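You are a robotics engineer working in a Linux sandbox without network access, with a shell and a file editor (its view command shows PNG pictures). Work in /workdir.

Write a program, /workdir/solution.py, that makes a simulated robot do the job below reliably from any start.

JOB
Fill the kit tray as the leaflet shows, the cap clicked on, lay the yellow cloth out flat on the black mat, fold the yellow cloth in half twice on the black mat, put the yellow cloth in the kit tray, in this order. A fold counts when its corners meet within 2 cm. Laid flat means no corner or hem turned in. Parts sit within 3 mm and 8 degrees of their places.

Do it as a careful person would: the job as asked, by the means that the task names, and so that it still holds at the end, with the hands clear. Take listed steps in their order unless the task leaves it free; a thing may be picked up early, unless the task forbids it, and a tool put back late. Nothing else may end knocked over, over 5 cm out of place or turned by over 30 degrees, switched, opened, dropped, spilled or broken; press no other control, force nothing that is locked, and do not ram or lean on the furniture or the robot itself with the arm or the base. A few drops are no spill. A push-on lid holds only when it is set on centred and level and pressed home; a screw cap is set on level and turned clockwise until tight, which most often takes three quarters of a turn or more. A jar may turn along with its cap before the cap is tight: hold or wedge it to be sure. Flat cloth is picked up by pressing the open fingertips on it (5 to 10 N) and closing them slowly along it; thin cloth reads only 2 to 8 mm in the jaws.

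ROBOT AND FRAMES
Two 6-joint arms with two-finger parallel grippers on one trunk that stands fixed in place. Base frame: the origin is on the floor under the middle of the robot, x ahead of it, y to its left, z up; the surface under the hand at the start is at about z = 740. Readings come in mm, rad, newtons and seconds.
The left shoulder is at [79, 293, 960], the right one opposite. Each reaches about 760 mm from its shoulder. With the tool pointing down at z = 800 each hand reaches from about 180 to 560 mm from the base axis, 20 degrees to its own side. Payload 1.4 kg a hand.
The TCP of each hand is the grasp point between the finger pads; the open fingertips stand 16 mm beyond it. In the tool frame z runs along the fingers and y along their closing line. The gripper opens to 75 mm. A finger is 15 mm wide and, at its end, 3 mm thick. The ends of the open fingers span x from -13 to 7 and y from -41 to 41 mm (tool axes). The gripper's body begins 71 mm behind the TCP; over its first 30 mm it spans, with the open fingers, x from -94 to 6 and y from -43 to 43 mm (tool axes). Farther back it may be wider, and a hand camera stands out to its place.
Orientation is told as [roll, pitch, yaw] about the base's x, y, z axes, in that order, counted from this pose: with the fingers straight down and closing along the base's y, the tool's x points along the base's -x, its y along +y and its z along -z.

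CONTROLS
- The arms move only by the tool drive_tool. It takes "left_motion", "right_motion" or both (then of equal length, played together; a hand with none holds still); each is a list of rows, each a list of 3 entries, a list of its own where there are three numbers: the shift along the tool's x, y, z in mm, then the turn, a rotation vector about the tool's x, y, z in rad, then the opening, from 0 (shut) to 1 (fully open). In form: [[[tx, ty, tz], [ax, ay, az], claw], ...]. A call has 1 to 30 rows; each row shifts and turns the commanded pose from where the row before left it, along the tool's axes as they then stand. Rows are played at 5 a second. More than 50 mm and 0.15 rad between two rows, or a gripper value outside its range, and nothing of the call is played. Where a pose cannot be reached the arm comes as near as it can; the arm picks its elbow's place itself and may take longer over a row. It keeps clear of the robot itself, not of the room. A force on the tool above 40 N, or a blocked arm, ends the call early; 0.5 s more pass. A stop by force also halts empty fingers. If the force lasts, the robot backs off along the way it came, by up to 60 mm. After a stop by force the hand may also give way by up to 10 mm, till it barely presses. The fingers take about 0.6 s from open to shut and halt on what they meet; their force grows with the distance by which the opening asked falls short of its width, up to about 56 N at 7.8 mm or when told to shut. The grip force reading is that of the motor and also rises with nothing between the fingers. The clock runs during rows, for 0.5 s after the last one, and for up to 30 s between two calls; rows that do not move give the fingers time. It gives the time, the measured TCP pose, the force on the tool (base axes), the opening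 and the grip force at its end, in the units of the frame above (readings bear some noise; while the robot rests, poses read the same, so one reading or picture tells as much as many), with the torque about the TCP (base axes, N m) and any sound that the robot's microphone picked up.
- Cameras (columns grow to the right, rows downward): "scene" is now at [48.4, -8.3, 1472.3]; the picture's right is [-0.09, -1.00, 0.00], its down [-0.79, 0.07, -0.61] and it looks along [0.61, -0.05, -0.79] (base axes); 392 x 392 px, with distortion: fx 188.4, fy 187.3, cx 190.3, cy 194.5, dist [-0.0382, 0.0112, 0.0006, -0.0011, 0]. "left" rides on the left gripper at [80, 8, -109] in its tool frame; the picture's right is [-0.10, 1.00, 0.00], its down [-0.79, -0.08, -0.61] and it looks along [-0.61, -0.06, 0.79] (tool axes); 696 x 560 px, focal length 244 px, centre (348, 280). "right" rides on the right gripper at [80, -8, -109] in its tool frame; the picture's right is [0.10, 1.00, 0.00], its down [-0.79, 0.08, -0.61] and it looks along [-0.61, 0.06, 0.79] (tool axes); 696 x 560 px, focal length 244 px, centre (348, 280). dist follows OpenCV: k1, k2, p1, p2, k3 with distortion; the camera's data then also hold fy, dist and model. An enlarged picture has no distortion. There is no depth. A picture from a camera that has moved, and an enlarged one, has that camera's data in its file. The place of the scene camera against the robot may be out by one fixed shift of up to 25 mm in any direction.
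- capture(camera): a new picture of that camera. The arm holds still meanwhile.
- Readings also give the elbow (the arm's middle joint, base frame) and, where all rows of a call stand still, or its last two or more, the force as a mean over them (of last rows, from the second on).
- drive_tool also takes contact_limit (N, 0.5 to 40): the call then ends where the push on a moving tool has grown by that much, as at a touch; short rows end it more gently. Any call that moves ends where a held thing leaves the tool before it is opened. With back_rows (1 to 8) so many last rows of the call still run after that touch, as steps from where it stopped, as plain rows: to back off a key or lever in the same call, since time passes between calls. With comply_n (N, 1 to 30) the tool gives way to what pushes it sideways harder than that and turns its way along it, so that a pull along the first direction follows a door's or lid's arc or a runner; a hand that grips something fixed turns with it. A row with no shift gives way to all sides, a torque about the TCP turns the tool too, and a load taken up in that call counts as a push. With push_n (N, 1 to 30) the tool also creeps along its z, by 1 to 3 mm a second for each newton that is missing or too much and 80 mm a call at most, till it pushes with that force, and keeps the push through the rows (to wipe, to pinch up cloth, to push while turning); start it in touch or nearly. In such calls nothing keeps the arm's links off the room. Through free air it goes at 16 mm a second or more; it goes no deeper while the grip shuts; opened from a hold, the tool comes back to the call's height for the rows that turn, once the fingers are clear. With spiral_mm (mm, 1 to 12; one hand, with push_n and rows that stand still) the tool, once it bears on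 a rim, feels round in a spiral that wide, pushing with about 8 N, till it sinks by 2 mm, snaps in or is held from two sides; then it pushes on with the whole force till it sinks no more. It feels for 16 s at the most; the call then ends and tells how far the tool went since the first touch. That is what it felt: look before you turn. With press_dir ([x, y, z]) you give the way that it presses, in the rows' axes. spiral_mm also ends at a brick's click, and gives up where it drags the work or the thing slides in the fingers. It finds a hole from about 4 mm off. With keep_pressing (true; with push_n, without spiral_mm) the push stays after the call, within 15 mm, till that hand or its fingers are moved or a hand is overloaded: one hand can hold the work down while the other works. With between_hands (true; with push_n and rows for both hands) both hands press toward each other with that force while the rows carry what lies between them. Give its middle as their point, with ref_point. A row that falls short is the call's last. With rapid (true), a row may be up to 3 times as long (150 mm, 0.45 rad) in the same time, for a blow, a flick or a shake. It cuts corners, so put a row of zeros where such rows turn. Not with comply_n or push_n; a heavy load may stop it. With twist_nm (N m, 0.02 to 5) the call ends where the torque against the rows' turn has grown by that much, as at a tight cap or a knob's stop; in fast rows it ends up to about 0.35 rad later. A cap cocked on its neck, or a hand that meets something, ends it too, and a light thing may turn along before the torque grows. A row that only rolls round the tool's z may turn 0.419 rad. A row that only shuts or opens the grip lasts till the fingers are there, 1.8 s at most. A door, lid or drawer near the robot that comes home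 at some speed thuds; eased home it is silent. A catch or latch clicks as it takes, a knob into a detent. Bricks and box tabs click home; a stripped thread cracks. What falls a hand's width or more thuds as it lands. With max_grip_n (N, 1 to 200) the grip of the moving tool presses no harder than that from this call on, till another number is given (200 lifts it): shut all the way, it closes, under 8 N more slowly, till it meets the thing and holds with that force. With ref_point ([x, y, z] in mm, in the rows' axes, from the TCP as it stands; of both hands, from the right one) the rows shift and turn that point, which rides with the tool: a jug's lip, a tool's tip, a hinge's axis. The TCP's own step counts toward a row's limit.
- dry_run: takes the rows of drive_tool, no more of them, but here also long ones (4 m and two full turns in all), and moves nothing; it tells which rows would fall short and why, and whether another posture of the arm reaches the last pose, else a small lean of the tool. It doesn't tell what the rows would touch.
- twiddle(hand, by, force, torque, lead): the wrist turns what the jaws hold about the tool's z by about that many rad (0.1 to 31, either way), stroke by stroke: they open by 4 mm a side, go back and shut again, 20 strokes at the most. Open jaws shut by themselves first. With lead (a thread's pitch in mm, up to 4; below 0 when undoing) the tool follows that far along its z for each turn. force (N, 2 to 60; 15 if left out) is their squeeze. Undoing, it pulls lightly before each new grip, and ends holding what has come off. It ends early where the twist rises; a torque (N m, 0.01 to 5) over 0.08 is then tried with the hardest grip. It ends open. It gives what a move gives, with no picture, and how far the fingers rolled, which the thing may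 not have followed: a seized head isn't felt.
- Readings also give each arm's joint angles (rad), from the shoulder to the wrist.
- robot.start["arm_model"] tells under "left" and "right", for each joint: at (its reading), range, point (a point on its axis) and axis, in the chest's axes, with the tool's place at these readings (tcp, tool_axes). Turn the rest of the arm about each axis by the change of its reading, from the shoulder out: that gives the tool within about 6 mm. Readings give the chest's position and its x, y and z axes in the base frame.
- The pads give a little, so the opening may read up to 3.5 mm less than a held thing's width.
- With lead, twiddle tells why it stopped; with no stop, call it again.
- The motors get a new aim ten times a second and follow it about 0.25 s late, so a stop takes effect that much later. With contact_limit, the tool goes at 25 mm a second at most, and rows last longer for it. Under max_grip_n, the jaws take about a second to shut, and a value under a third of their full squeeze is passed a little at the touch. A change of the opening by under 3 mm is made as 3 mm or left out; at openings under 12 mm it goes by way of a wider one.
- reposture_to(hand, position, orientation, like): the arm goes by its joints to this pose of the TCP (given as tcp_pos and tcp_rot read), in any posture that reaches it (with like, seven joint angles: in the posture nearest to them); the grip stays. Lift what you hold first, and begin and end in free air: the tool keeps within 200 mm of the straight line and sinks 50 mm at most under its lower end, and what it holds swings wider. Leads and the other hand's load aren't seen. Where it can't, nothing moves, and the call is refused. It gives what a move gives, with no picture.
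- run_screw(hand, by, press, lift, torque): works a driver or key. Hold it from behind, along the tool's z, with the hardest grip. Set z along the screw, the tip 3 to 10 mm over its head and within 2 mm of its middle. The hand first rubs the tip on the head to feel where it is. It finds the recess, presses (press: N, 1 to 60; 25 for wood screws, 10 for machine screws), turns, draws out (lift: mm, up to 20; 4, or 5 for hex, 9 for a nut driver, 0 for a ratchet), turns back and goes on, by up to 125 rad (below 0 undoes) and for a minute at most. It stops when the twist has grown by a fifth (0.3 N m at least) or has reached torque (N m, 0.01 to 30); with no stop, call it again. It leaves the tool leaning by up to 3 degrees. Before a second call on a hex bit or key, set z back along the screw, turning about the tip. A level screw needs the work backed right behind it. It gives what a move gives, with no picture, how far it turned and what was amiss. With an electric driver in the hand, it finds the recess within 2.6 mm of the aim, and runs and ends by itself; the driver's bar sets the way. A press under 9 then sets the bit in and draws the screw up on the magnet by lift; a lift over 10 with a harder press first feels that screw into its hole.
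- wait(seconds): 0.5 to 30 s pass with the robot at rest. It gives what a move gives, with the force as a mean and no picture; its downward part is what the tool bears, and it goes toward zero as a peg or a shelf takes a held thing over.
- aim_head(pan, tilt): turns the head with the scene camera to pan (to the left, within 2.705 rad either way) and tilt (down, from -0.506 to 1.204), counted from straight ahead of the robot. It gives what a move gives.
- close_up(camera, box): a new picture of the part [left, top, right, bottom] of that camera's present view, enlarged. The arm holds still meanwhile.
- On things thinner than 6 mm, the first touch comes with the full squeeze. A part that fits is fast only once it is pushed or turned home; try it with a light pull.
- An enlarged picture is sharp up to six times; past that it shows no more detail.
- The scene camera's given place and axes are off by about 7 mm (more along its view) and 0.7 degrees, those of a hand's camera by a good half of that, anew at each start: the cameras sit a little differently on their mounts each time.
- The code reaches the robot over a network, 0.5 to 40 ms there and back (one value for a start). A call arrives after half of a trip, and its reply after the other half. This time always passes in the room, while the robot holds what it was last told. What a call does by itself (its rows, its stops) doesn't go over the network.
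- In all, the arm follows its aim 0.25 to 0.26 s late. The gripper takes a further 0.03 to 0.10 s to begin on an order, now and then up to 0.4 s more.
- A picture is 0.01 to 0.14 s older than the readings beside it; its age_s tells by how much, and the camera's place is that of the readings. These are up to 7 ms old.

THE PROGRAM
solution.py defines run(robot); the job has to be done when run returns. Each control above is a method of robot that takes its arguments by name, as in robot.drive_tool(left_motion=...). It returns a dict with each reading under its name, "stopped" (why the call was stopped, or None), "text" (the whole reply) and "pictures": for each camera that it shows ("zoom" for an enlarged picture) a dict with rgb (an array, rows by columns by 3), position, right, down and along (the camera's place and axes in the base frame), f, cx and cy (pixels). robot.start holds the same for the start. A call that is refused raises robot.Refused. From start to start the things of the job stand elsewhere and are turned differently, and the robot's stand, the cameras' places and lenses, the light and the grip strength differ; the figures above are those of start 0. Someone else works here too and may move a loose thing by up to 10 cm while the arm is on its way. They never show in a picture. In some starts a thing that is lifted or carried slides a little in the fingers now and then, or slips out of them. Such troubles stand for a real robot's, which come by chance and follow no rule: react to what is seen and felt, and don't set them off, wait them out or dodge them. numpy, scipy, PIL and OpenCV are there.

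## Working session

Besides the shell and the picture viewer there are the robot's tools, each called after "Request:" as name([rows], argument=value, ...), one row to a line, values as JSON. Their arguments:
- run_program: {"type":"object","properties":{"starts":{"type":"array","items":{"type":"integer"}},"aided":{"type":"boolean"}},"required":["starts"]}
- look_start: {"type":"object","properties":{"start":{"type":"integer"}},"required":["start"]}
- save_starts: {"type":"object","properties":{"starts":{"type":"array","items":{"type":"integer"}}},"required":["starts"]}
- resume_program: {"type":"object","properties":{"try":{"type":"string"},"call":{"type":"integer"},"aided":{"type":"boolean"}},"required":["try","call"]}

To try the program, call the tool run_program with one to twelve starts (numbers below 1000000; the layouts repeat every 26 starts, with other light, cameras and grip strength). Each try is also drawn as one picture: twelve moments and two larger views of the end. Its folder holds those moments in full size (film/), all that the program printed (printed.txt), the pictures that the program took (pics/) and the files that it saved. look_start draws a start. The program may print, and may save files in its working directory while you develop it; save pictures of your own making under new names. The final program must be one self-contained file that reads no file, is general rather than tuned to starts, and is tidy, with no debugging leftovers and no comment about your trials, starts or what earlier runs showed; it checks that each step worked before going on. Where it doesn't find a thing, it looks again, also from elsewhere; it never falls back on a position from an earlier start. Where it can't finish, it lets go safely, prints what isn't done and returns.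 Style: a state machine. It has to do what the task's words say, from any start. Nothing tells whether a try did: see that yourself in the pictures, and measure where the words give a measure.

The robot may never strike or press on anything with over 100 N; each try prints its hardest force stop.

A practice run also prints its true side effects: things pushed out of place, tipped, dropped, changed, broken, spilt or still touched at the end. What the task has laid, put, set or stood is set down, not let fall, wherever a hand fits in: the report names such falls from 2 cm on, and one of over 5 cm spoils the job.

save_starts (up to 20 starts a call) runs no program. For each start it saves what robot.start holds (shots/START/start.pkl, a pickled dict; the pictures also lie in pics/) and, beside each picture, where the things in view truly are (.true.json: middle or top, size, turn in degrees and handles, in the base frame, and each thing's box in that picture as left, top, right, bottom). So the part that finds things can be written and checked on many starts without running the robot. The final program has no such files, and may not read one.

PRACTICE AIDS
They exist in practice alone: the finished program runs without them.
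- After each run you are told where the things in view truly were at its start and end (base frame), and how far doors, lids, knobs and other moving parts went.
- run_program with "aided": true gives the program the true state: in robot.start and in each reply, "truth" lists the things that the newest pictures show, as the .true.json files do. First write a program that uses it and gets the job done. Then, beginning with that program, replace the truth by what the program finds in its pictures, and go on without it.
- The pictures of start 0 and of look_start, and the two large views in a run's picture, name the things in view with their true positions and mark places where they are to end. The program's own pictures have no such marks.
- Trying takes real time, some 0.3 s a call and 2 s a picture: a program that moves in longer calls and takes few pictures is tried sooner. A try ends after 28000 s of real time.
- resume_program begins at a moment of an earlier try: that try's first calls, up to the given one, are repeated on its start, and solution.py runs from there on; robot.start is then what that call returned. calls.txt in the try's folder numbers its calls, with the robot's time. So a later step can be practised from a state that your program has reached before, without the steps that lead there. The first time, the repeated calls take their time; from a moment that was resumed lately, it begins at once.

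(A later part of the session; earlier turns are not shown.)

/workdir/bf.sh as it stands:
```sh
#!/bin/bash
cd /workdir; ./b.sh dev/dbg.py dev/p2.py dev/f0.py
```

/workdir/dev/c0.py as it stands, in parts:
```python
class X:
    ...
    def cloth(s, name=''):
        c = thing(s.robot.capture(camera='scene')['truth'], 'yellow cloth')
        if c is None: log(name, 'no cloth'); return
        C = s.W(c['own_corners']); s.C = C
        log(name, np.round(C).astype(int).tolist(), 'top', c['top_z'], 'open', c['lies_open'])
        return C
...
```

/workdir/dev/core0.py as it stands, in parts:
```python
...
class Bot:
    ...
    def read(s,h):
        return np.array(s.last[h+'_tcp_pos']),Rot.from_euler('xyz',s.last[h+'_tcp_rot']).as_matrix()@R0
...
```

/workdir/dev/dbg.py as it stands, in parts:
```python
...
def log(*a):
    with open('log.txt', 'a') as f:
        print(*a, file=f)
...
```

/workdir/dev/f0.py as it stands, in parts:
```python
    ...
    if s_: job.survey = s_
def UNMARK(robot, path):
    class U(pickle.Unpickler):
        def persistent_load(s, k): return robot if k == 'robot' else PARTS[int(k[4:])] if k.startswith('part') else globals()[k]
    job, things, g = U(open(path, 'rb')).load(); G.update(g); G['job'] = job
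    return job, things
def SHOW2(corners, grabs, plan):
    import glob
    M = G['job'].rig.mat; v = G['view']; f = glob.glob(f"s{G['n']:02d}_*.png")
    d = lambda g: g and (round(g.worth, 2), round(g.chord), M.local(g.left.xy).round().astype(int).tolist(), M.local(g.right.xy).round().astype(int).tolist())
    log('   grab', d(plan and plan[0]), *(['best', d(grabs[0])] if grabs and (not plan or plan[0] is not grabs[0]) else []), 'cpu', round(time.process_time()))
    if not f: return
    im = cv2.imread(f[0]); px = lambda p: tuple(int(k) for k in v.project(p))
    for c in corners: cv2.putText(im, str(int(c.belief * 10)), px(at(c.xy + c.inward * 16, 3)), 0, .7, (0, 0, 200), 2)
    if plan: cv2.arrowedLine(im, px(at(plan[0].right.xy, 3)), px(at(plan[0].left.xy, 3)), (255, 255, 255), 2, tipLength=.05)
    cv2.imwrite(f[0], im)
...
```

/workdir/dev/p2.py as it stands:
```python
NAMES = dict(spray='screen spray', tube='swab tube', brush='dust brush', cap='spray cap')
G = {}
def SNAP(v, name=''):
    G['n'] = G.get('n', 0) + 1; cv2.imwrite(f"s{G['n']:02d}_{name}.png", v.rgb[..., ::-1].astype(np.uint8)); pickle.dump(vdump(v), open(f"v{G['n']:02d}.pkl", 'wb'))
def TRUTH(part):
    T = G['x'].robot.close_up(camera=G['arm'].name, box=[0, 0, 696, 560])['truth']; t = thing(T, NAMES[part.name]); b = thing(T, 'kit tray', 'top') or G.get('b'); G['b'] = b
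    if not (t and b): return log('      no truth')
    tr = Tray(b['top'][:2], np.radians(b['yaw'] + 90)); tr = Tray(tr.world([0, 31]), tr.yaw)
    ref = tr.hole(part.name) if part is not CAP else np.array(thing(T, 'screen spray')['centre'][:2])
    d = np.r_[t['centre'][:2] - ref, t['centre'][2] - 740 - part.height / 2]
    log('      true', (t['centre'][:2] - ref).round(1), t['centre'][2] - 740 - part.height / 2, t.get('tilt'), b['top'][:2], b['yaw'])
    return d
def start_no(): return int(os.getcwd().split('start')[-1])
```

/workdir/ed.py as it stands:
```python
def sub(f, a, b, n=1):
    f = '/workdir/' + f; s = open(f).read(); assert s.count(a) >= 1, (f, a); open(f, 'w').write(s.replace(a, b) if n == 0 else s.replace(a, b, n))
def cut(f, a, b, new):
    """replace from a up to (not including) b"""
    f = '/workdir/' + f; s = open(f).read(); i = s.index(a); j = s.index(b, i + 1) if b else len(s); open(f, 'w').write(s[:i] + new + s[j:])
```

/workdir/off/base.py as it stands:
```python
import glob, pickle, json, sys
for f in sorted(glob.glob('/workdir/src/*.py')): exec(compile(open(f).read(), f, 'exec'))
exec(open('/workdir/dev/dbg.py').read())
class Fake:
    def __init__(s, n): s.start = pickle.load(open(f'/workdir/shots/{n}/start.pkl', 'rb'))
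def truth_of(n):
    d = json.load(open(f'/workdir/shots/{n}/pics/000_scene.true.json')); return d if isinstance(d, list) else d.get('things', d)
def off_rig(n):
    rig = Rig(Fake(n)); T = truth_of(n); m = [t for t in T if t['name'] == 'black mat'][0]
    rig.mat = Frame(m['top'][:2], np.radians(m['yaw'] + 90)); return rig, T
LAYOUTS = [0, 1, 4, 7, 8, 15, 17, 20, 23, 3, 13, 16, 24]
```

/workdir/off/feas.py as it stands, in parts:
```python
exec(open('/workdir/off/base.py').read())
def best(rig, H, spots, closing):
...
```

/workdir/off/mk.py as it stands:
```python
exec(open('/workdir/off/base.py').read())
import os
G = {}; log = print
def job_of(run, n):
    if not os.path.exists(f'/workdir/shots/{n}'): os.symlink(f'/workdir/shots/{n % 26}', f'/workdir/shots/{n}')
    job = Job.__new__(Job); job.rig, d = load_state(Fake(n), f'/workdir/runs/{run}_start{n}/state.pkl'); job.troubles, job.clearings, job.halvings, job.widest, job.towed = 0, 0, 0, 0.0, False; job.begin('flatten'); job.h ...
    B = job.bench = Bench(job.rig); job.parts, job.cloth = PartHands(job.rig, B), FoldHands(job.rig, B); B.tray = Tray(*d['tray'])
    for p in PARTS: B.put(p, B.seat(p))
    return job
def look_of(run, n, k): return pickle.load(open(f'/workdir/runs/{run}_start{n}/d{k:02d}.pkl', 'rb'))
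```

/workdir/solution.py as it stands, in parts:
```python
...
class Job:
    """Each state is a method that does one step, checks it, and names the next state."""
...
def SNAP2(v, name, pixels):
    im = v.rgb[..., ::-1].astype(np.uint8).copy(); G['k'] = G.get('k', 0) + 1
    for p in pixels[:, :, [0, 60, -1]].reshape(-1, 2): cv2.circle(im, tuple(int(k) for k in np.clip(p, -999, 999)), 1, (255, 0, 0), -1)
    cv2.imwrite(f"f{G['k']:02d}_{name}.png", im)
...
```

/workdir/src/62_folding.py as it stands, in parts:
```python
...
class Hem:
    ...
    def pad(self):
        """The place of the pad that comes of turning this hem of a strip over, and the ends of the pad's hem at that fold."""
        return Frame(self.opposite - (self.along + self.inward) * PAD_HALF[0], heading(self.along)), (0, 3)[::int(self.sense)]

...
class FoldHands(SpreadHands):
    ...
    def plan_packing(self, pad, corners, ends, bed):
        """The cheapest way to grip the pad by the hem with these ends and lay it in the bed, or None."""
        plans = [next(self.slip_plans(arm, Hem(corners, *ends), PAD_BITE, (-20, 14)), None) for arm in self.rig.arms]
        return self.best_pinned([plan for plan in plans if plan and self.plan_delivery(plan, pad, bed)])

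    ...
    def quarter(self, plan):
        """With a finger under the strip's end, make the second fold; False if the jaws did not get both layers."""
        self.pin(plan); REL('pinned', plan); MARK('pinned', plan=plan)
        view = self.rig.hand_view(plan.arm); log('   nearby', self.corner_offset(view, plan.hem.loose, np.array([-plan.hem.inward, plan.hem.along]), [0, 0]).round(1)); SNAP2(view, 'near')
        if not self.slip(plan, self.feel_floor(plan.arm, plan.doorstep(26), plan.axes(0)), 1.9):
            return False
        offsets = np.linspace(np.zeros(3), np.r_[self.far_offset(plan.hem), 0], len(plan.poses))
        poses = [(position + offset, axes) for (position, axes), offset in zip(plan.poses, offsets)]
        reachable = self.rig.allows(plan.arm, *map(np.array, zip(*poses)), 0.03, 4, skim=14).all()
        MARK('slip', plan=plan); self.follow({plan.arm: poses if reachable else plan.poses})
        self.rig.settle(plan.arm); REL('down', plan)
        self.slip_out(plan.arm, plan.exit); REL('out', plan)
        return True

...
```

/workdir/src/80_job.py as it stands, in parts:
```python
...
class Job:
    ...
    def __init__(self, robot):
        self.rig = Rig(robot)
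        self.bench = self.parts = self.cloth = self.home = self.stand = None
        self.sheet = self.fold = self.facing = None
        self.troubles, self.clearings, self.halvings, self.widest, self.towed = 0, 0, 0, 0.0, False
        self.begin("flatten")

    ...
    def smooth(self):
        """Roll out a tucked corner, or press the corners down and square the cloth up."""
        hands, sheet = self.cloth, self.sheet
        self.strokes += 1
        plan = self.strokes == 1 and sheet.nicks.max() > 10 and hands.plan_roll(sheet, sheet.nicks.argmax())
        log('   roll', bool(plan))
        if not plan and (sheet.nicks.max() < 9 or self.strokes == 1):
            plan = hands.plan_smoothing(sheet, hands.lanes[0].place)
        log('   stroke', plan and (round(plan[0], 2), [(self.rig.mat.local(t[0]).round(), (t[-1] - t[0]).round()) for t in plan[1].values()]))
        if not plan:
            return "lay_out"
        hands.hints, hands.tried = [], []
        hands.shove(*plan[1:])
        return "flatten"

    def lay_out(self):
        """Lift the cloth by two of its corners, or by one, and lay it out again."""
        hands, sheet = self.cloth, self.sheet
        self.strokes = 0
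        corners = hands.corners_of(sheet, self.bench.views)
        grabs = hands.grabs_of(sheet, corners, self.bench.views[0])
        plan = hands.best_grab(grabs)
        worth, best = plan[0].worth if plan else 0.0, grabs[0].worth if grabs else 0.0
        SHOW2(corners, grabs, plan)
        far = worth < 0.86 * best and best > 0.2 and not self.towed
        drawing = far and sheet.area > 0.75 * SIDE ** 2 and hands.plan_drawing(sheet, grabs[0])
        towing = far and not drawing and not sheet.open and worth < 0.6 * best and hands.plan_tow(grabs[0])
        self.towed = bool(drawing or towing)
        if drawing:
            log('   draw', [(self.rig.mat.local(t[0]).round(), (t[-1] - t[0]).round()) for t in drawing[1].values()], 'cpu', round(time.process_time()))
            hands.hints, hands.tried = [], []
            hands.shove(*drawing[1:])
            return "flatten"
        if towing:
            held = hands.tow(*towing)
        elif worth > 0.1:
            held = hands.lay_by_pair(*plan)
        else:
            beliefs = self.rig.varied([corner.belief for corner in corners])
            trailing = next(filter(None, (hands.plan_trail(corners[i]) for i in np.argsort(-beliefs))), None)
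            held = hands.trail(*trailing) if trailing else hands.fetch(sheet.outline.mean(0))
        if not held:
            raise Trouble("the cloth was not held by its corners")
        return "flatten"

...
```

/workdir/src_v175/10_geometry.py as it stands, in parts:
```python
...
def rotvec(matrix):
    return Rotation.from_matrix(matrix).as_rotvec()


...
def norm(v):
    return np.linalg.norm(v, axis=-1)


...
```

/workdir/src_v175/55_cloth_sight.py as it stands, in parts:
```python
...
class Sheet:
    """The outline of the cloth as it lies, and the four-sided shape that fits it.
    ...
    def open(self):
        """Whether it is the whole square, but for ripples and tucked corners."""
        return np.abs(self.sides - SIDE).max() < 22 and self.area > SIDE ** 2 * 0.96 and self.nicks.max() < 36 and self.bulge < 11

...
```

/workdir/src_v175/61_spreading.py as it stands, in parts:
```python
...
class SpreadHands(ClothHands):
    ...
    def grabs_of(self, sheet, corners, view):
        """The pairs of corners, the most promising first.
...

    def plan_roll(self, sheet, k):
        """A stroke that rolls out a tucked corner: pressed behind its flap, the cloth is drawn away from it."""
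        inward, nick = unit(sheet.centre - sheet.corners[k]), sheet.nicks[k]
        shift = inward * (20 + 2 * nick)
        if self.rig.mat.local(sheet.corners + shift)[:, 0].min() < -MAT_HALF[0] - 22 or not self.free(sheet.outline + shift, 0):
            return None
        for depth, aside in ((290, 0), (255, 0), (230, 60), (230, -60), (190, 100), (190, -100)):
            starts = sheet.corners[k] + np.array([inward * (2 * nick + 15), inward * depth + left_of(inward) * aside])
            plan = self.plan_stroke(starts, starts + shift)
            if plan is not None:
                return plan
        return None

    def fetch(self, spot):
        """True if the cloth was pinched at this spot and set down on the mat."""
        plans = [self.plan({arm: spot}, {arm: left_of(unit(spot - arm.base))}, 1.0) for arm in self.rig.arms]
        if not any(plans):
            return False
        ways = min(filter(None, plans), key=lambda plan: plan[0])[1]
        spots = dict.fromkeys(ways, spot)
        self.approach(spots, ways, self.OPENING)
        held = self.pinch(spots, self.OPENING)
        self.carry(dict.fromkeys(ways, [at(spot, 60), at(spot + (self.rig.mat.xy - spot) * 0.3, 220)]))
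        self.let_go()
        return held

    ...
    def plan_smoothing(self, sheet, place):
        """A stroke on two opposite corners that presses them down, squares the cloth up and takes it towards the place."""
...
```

View /workdir/view/a.png

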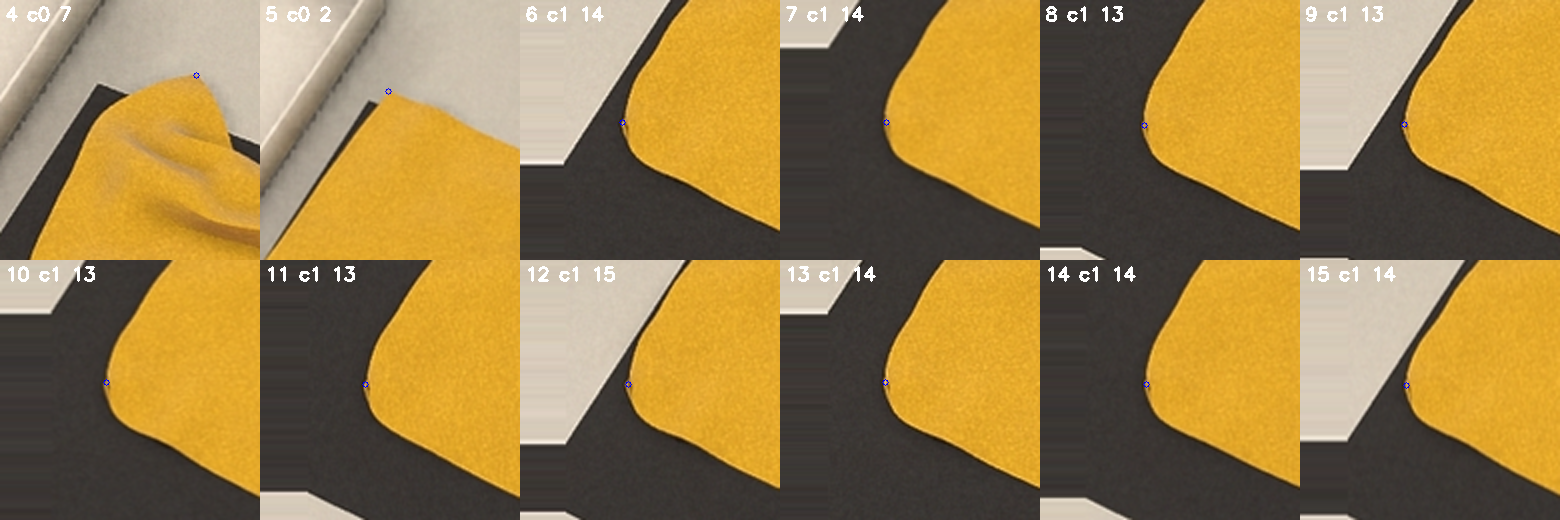

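```bash
cd /workdir; grep -h "truth" runs/175_start169/log.txt | cut -c1-150 | sed -n '6,9p;15p'; cat > /tmp/a.py <<'E'
exec(open('/workdir/off/mk.py').read())
import re
for dd in sorted(glob.glob('runs/17[0-9]_start*')):
    run,n=dd.split('/')[1].split('_start'); out=[]
    for f in sorted(glob.glob(dd+'/d*.pkl')):
        d=pickle.load(open(f,'rb')); s=Sheet(d['outline'],d['mat'][1])
        if d['C'] is None or not s.open: continue
        i=s.nicks.argmax(); j=norm(d['C'][:,:2]-s.corners[i]).argmin(); C=d['C'][j]
        if s.nicks[i]>5: out.append('%s:c%d n%.0f off%.0f z%.0f'%(f[-6:-4],i,s.nicks[i],norm(C[:2]-s.corners[i]),C[2]-740))
        elif s.flat: out.append(f[-6:-4]+':FLAT')
    print(run,n,' | '.join(out))
E
python3 /tmp/a.py | cut -c1-260
```

```text
  truth [[156, 168, 3], [154, -82, 1], [-95, -86, 1], [-88, 156, 12]] top 12.0 open 0.99 pairs [243, 244, 249, 250, 340, 357]
  truth [[190, 134, 3], [187, -117, 1], [-64, -117, 1], [-55, 126, 12]] top 12.0 open 0.99 pairs [244, 245, 251, 251, 343, 357]
  truth [[150, 117, 3], [151, -133, 1], [-101, -139, 1], [-96, 106, 12]] top 12.0 open 1.0 pairs [246, 246, 250, 253, 344, 359]
  truth [[156, 163, 3], [143, -91, 1], [-102, -85, 1], [-92, 158, 12]] top 12.0 open 0.98 pairs [244, 245, 248, 253, 342, 357]
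  truth [[157, 158, 3], [141, -93, 2], [-105, -83, 1], [-92, 160, 12]] top 12.0 open 0.98 pairs [244, 246, 249, 252, 344, 356]
170 28 
170 34 
170 39 
170 41 07:c0 n15 off9 z1 | 08:c2 n16 off27 z1 | 09:c2 n15 off26 z1 | 11:c2 n13 off12 z6 | 12:FLAT | 13:FLAT
170 51 
170 56 10:c2 n14 off24 z1 | 11:c2 n12 off22 z1 | 12:c2 n11 off19 z1 | 13:c2 n12 off19 z1 | 14:c2 n9 off19 z1 | 15:c2 n10 off19 z1 | 16:c2 n6 off9 z1
170 59 
170 98 07:c1 n14 off22 z1 | 08:c1 n12 off21 z1 | 09:FLAT
171 0 
171 1 
172 0 
172 3 
173 105 05:FLAT | 07:FLAT | 18:c2 n36 off58 z2
173 107 
173 111 05:FLAT
173 112 
173 114 03:FLAT | 04:FLAT | 12:FLAT | 13:FLAT
173 120 02:c2 n11 off7 z2 | 03:FLAT | 04:c1 n10 off20 z1 | 05:c1 n11 off21 z1 | 06:c2 n13 off23 z1 | 07:c2 n14 off22 z1 | 08:c2 n12 off23 z1 | 09:c2 n15 off23 z1 | 10:c2 n12 off23 z1 | 11:c2 n14 off21 z1 | 14:c3 n24 off38 z6 | 15:c3 n17 off26 z1 | 16:c3 n21 of
173 121 04:FLAT
173 123 
173 124 04:FLAT
173 127 03:FLAT
173 128 05:FLAT | 06:FLAT | 07:FLAT | 08:FLAT
173 129 05:FLAT | 06:FLAT | 07:FLAT | 08:FLAT
174 112 04:FLAT
174 123 
174 131 04:FLAT | 09:FLAT
174 133 05:c3 n5 off5 z1 | 06:c3 n5 off5 z1 | 07:FLAT
174 134 
174 137 04:FLAT | 07:FLAT
174 140 06:FLAT
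174 143 
174 146 
174 147 04:FLAT
174 150 04:FLAT
174 155 05:c2 n13 off24 z1 | 06:c2 n13 off25 z1 | 07:c2 n12 off22 z1 | 08:c2 n13 off22 z1 | 09:c2 n13 off22 z1 | 10:c2 n13 off23 z1 | 11:c2 n13 off23 z1 | 12:c2 n13 off23 z1
175 158 04:c1 n9 off7 z14 | 05:c1 n5 off4 z11 | 06:FLAT
175 160 04:FLAT
175 161 05:FLAT | 14:c0 n12 off16 z12 | 15:c0 n8 off12 z12
175 169 06:c1 n14 off15 z12 | 07:c1 n14 off16 z12 | 08:c1 n13 off15 z12 | 09:c1 n13 off15 z12 | 10:c1 n13 off16 z12 | 11:c1 n13 off16 z12 | 12:c1 n15 off17 z12 | 13:c1 n14 off16 z12 | 14:c1 n14 off16 z12 | 15:c1 n14 off16 z12
175 171 05:FLAT
175 172 02:c3 n12 off9 z1 | 03:c3 n6 off3 z1 | 04:c3 n5 off3 z1 | 05:FLAT
175 174 
175 175 05:c1 n9 off7 z1 | 06:c1 n5 off3 z1 | 07:c1 n5 off2 z1 | 08:FLAT
175 178 04:FLAT
175 179 03:FLAT
175 180 
175 181 07:FLAT
```

```bash
cd /workdir; sed -n '/    def shove_plan/,/    def carry_axes/p' src/60_cloth_moves.py | head -60; sed -n '/    def slide/,/    def pinch/p' src/60_cloth_moves.py | head -40
```

```text
    def shove_plan(self, tracks, turn):
        """The cost and the hands' axes for drawing fingertips along {arm: points} while they turn, or None.

        A hand that does it alone has its jaws open, so both of its fingertips must be level."""
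        options, ways = [], {}
        for arm, points in tracks.items():
            out = np.arctan2(*(points - arm.base).T[::-1])
            swing, tilt = grid(np.arange(-6, 7) * 0.3, np.arange(0, 0.91, 0.15))
            axes = hand_axes(out.mean() + swing[:, None] + turn * np.linspace(-0.5, 0.5, len(points)), tilt[:, None],
                             out if len(tracks) == 2 else None)
            good = self.can_touch(arm, points, axes, 0 if len(tracks) == 2 else 64).all(1)
            ways[arm], some = axes[good], [0, len(points) // 2, -1]
            balls = arm.balls(tcp_for(at(points), axes[good])[:, some], axes[good][:, some])
            options.append(((0.5 * tilt + 0.1 * swing ** 2)[good], balls))
        best = cheapest_pair(options)
        return best and (best[0], {arm: ways[arm][i] for arm, i in zip(ways, best[1])})

    def shove(self, tracks, axes, push=4.0):
        """Press the fingertips on the cloth and draw it along {arm: points}."""
        rig, starts = self.rig, {arm: points[0] for arm, points in tracks.items()}
        self.approach(starts, {arm: (0, axes[arm][0]) for arm in tracks}, 0 if len(tracks) == 2 else 64)
        self.hover(starts, 16)
        rig.settle(*starts, within=2.5)
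        self.hover(starts, 2, step=6)
        self.slide({arm: (xy, xy) for arm, xy in starts.items()}, push, rows=1)
        aims = {arm: points[-1] for arm, points in tracks.items()}
        ends = {arm: aims[arm] + self.touch(arm) - starts[arm] for arm in tracks}
        touches = {arm: rig.joint_path(arm, zip(tcp_for(at(tracks[arm], 2), axes[arm]), axes[arm])) for arm in tracks}
        rig.play({arm: [q + arm.give(q, -UP * push) for q in touches[arm]] for arm in tracks})
        self.axes = {arm: axes[arm][-1] for arm in tracks}
        for _ in range(3):
            strokes = {arm: (xy, xy + ends[arm] - self.touch(arm)) for arm, xy in aims.items()}
            if max(norm(end - start) for start, end in strokes.values()) < 2:
                break
            self.slide(strokes, push, rows=1)
            aims = {arm: end for arm, (_, end) in strokes.items()}
        self.rise({arm: self.touch(arm) for arm in tracks})

    def rise(self, spots):
        """Stop pressing at {arm: xy} and lift the hands off the cloth."""
        self.hover(spots, 4, step=50)
        self.rig.play({arm: np.linspace(arm.aim, self.rig.raised(arm, arm.aim, 45), 5)[1:] for arm in spots})

    def touch(self, arm):
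        """Where over the bench the fingertips are."""
        position, axes = arm.pose
        return (position - tcp_for(np.zeros(3), axes))[:2]

    def hover(self, spots, height, **options):
        self.follow({arm: [self.pose(arm, xy, height)] for arm, xy in spots.items()}, **options)

    def follow(self, goals, **options):
        if not self.rig.move(goals, **options):
            raise Trouble("a hand was stopped on its way: " + str(self.rig.reply["stopped"]))

    def adopt(self, ways):
        for arm, way in ways.items():
            self.yaw[arm], self.axes[arm] = way

    def approach(self, spots, ways, opening, waiting=None):
    def slide(self, strokes, push, gaps=None, rows=7, others=None):
        """Press the fingertips on the bench and draw them along {arm: (from, to)} while the jaws go through gaps."""
        paths = dict(others or {})
        for arm, (start, end) in strokes.items():
            touches = self.rig.joint_path(arm, [self.pose(arm, xy, 2) for xy in np.linspace(start, end, rows + 1)])
            paths[arm] = [q + arm.give(q, -UP * push) for q in touches]
        claws = None if gaps is None else dict.fromkeys(strokes, np.linspace(*gaps, rows + 1) / FULL_GAP)
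        return self.rig.play(paths, claws)

    def shove_plan(self, tracks, turn):
        """The cost and the hands' axes for drawing fingertips along {arm: points} while they turn, or None.

        A hand that does it alone has its jaws open, so both of its fingertips must be level."""
        options, ways = [], {}
        for arm, points in tracks.items():
            out = np.arctan2(*(points - arm.base).T[::-1])
            swing, tilt = grid(np.arange(-6, 7) * 0.3, np.arange(0, 0.91, 0.15))
            axes = hand_axes(out.mean() + swing[:, None] + turn * np.linspace(-0.5, 0.5, len(points)), tilt[:, None],
                             out if len(tracks) == 2 else None)
            good = self.can_touch(arm, points, axes, 0 if len(tracks) == 2 else 64).all(1)
            ways[arm], some = axes[good], [0, len(points) // 2, -1]
            balls = arm.balls(tcp_for(at(points), axes[good])[:, some], axes[good][:, some])
            options.append(((0.5 * tilt + 0.1 * swing ** 2)[good], balls))
        best = cheapest_pair(options)
        return best and (best[0], {arm: ways[arm][i] for arm, i in zip(ways, best[1])})

    def shove(self, tracks, axes, push=4.0):
        """Press the fingertips on the cloth and draw it along {arm: points}."""
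        rig, starts = self.rig, {arm: points[0] for arm, points in tracks.items()}
        self.approach(starts, {arm: (0, axes[arm][0]) for arm in tracks}, 0 if len(tracks) == 2 else 64)
        self.hover(starts, 16)
        rig.settle(*starts, within=2.5)
        self.hover(starts, 2, step=6)
        self.slide({arm: (xy, xy) for arm, xy in starts.items()}, push, rows=1)
        aims = {arm: points[-1] for arm, points in tracks.items()}
        ends = {arm: aims[arm] + self.touch(arm) - starts[arm] for arm in tracks}
        touches = {arm: rig.joint_path(arm, zip(tcp_for(at(tracks[arm], 2), axes[arm]), axes[arm])) for arm in tracks}
        rig.play({arm: [q + arm.give(q, -UP * push) for q in touches[arm]] for arm in tracks})
        self.axes = {arm: axes[arm][-1] for arm in tracks}
        for _ in range(3):
```

```bash
cd /workdir; cat > /tmp/e.py <<'E'
from ed import *
cut('src/61_spreading.py','    def plan_roll(self, sheet, k):','    def fetch(self, spot):','')
f='src/80_job.py'
cut(f,'        """Roll out a tucked corner, or press','''        log('   stroke',''','''        """Press the corners down and square the cloth up, as long as that helps."""
        hands, sheet = self.cloth, self.sheet
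        helps = self.strokes == 0 or sheet.nicks.max() < max(self.nick - 1.5, 9)
        self.strokes, self.nick = self.strokes + 1, sheet.nicks.max()
        plan = helps and hands.plan_smoothing(sheet, hands.lanes[0].place)
''')
sub(f,'self.sheet = self.fold = self.facing = None','self.sheet = self.fold = self.facing = self.nick = None')
sub(f,'''        grabs = hands.grabs_of(sheet, corners, self.bench.views[0])
''','''        grabs = [] if sheet.packed else hands.grabs_of(sheet, corners, self.bench.views[0])
''')
E
python3 /tmp/e.py; ./bf.sh; python3 off/names.py | tail -8; cat off/cj.py | cut -c1-200; cat off/pads.py | head -20 | cut -c1-200
```

```text
undefined ['go']
unused ['FILM', '__getattr__', 'persistent_id', 'persistent_load', 'rotvec', 'vload']
unused names ['_LOG']
unused attrs []
exec(open('/workdir/off/plan1.py').read().split("if __name__")[0])
def cloth_job(n):
    job = off_job(n); B = job.bench
    for p in PARTS: B.put(p, B.seat(p))
    job.cloth = FoldHands(job.rig, B); return job
import glob,re,sys
rows=[]
for f in sorted(glob.glob('runs/1[5-9]*/log.txt')):
    if int(f.split('/')[1][:3])<int(sys.argv[1]): continue
    L=open(f).read().split('\n'); st=None
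    for i,l in enumerate(L):
        if l.startswith('STATE'): st=l.split()[1]
        if l.startswith('  truth') and st in('pack','inspect') and L[i+1].startswith('#'):
            m=re.search(r'top ([\d.]+) open ([\d.]+) pairs (\[.*\])',l)
            rows.append((st,max(eval(m[3])),f.split('/')[1],m[1],L[i+1].split(' ',3)[3]))
for r in sorted(rows): print(*r)
```

```bash
cd /workdir; cat > /tmp/a.py <<'E'
exec(open('/workdir/off/base.py').read())
src=''.join(open(f).read() for f in ('dev/p2.py','dev/f0.py')); G={}
exec(src[src.index('def UNMARK'):src.index('def SHOW2')])
for f in sorted(glob.glob('runs/17[345]_start*/mark_pad.pkl')):
    job,th=UNMARK(None,f); old=th['plan']; s=job.sheet; log=lambda *a:None
    p=job.cloth.plan_packing(s.frame,s.corners,job.fold.hem.pad()[1],job.bench.tray.bed)
    t=lambda p: round(float(np.arccos(-p.poses[-1][1][2,2])),2)
    print(f[5:17],round(old.cost,2),t(old),p and (round(p.cost,2),t(p)))
E
python3 /tmp/a.py; grep -n "sight cap" runs/175_start174/log.txt | head -3; grep -B3 -m1 "sight cap" runs/175_start174/log.txt; grep "close_up.*'right'\|close_up.*'left'\|capture" runs/175_start174/spy.txt | tail -4 | cut -c1-100; ls runs/175_start174/pics | grep png | sort -n | tail -12 | tr '\n' ' '
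```

```text
173_start111 0.21 0.6 (np.float64(0.26), 0.6)
173_start114 0.24 0.75 (np.float64(0.19), 0.75)
173_start121 0.21 0.6 (np.float64(0.26), 0.6)
173_start124 0.42 0.75 (np.float64(0.37), 0.75)
173_start127 0.46 0.75 (np.float64(0.45), 0.75)
173_start128 0.23 0.75 (np.float64(0.37), 0.75)
174_start112 0.21 0.6 (np.float64(0.25), 0.75)
174_start131 0.4 0.6 (np.float64(0.38), 0.75)
174_start133 0.24 0.75 (np.float64(0.22), 0.75)
174_start137 0.88 0.6 (np.float64(0.86), 0.75)
174_start140 0.23 0.75 (np.float64(0.25), 0.75)
174_start147 0.21 0.6 (np.float64(0.18), 0.75)
174_start150 0.54 0.75 (np.float64(0.49), 0.75)
175_start158 0.43 0.6 (np.float64(0.41), 0.75)
175_start160 0.31 0.6 (np.float64(0.36), 0.6)
175_start171 0.24 0.75 (np.float64(0.25), 0.75)
175_start172 0.26 0.75 (np.float64(0.24), 0.75)
175_start178 0.21 0.6 (np.float64(0.18), 0.75)
175_start179 0.29 0.75 (np.float64(0.24), 0.75)
13:   sight cap [ 0.8 -0.6  0. ]
43:   sight cap None
50:   sight cap None
STATE fetch_tray 95.9 7 93
fetch [  -0. -240.]
cap set_down right tilt 0.4 [332. -30. 740.]
   sight cap [ 0.8 -0.6  0. ]
325 None close_up {'camera': 'right', 'box': [292, 147, 434, 260]}   []
326 None capture {'camera': 'right'}   []
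339 None close_up {'camera': 'right', 'box': [291, 149, 432, 262]}   []
340 None capture {'camera': 'right'}   []
360_zoom.png 361_right.png 364_zoom.png 365_zoom.png 366_zoom.png 367_zoom.png 368_zoom.png 369_zoom.png 370_zoom.png 371_zoom.png 375_zoom.png 376_right.png 
```

```bash
cd /workdir; cat > strip.py <<'E'
import ast,glob,re,sys
DEV={'log','SNAP','SNAP2','FLAPS','HUNG','TRUTH','CLOTH','SHOW','SHOW2','REL','MARK','FILM'}
src=''.join(open(f).read() for f in sorted(glob.glob('/workdir/src/*.py')))
lines=src.split('\n'); cuts=[]
for n in ast.walk(ast.parse(src)):
    dev=isinstance(n,ast.Expr) and isinstance(n.value,ast.Call) and getattr(n.value.func,'id','') in DEV
    dev|=isinstance(n,ast.Assign) and isinstance(n.targets[0],ast.Subscript) and getattr(n.targets[0].value,'id','')=='G'
    if dev: assert n.lineno==n.end_lineno; cuts.append((n.lineno-1,n.col_offset,n.end_col_offset))
for i,a,b in sorted(cuts,reverse=True):
    l=lines[i]; pre,post=l[:a],l[b:]
    if pre.rstrip().endswith(';'): pre=pre.rstrip()[:-1]
    elif post.startswith('; '): post=post[2:]
    lines[i]=pre+post if (pre+post).strip() else '#DROP'
out='\n'.join(l for l in lines if not l.endswith('#DEV') and l!='#DROP').rstrip()+'\n\n\ndef run(robot):\n    Job(robot).run()\n'
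compile(out,'x','exec'); open(sys.argv[1] if len(sys.argv)>1 else '/workdir/solution.py','w').write(out)
E
python3 - <<'E'
from ed import *
sub('src/62_folding.py',"SNAP2(view, 'near')\n","SNAP2(view, 'near') #DEV\n")
E
grep -n -A3 "^def rotvec" src/*.py; python3 strip.py /tmp/clean.py; python3 off/names.py /tmp/clean.py; wc /tmp/clean.py; awk 'length>140' /tmp/clean.py | wc -l; grep -n ";" /tmp/clean.py | grep -v '"""\|#' | head; cat src/00_head.py
```

```text
src/10_geometry.py:8:def rotvec(matrix):
src/10_geometry.py-9-    return Rotation.from_matrix(matrix).as_rotvec()
src/10_geometry.py-10-
src/10_geometry.py-11-
undefined []
unused ['rotvec']
unused names []
unused attrs []
  3263  21432 176860 /tmp/clean.py
7
4:sees the mat in it; both arms and all cameras are calibrated against the mat's edges.
"""Pack the screen care kit: parts into the foam, cap on, cloth flat, folded twice, into the tray.

Lengths are in mm and angles in rad. The world frame is the base frame as the scene camera first
sees the mat in it; both arms and all cameras are calibrated against the mat's edges.
"""
import contextlib
import copy
import functools
import itertools

import cv2
import numpy as np
from scipy import ndimage, optimize
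from scipy.spatial.transform import Rotation
from scipy.special import expit

HANDS = ("left", "right")
TABLE_Z = 740.0
UP = np.array([0.0, 0.0, 1.0])
TOOL_DOWN = np.diag([-1.0, 1.0, -1.0])
FULL_GAP = 75.0
TIP = 16.0                                  # the fingertips stand this far beyond the TCP
BEAM_FRONT = 160.0                          # of the beam that carries the two arms
MAT_HALF = np.array([155.0, 175.0])         # along the bench's depth and width
BENCH_EDGE = -170.0                         # where the bench begins, from the middle of the mat


class Trouble(Exception):
    """A step could not be done."""
```

```bash
cd /workdir; python3 - <<'E'
from ed import *
cut('src/10_geometry.py','def rotvec(matrix):','def ','') if False else sub('src/10_geometry.py','''def rotvec(matrix):
    return Rotation.from_matrix(matrix).as_rotvec()


''','')
E
./bf.sh; cp -r src src_v176
```

```text
(no output)
```

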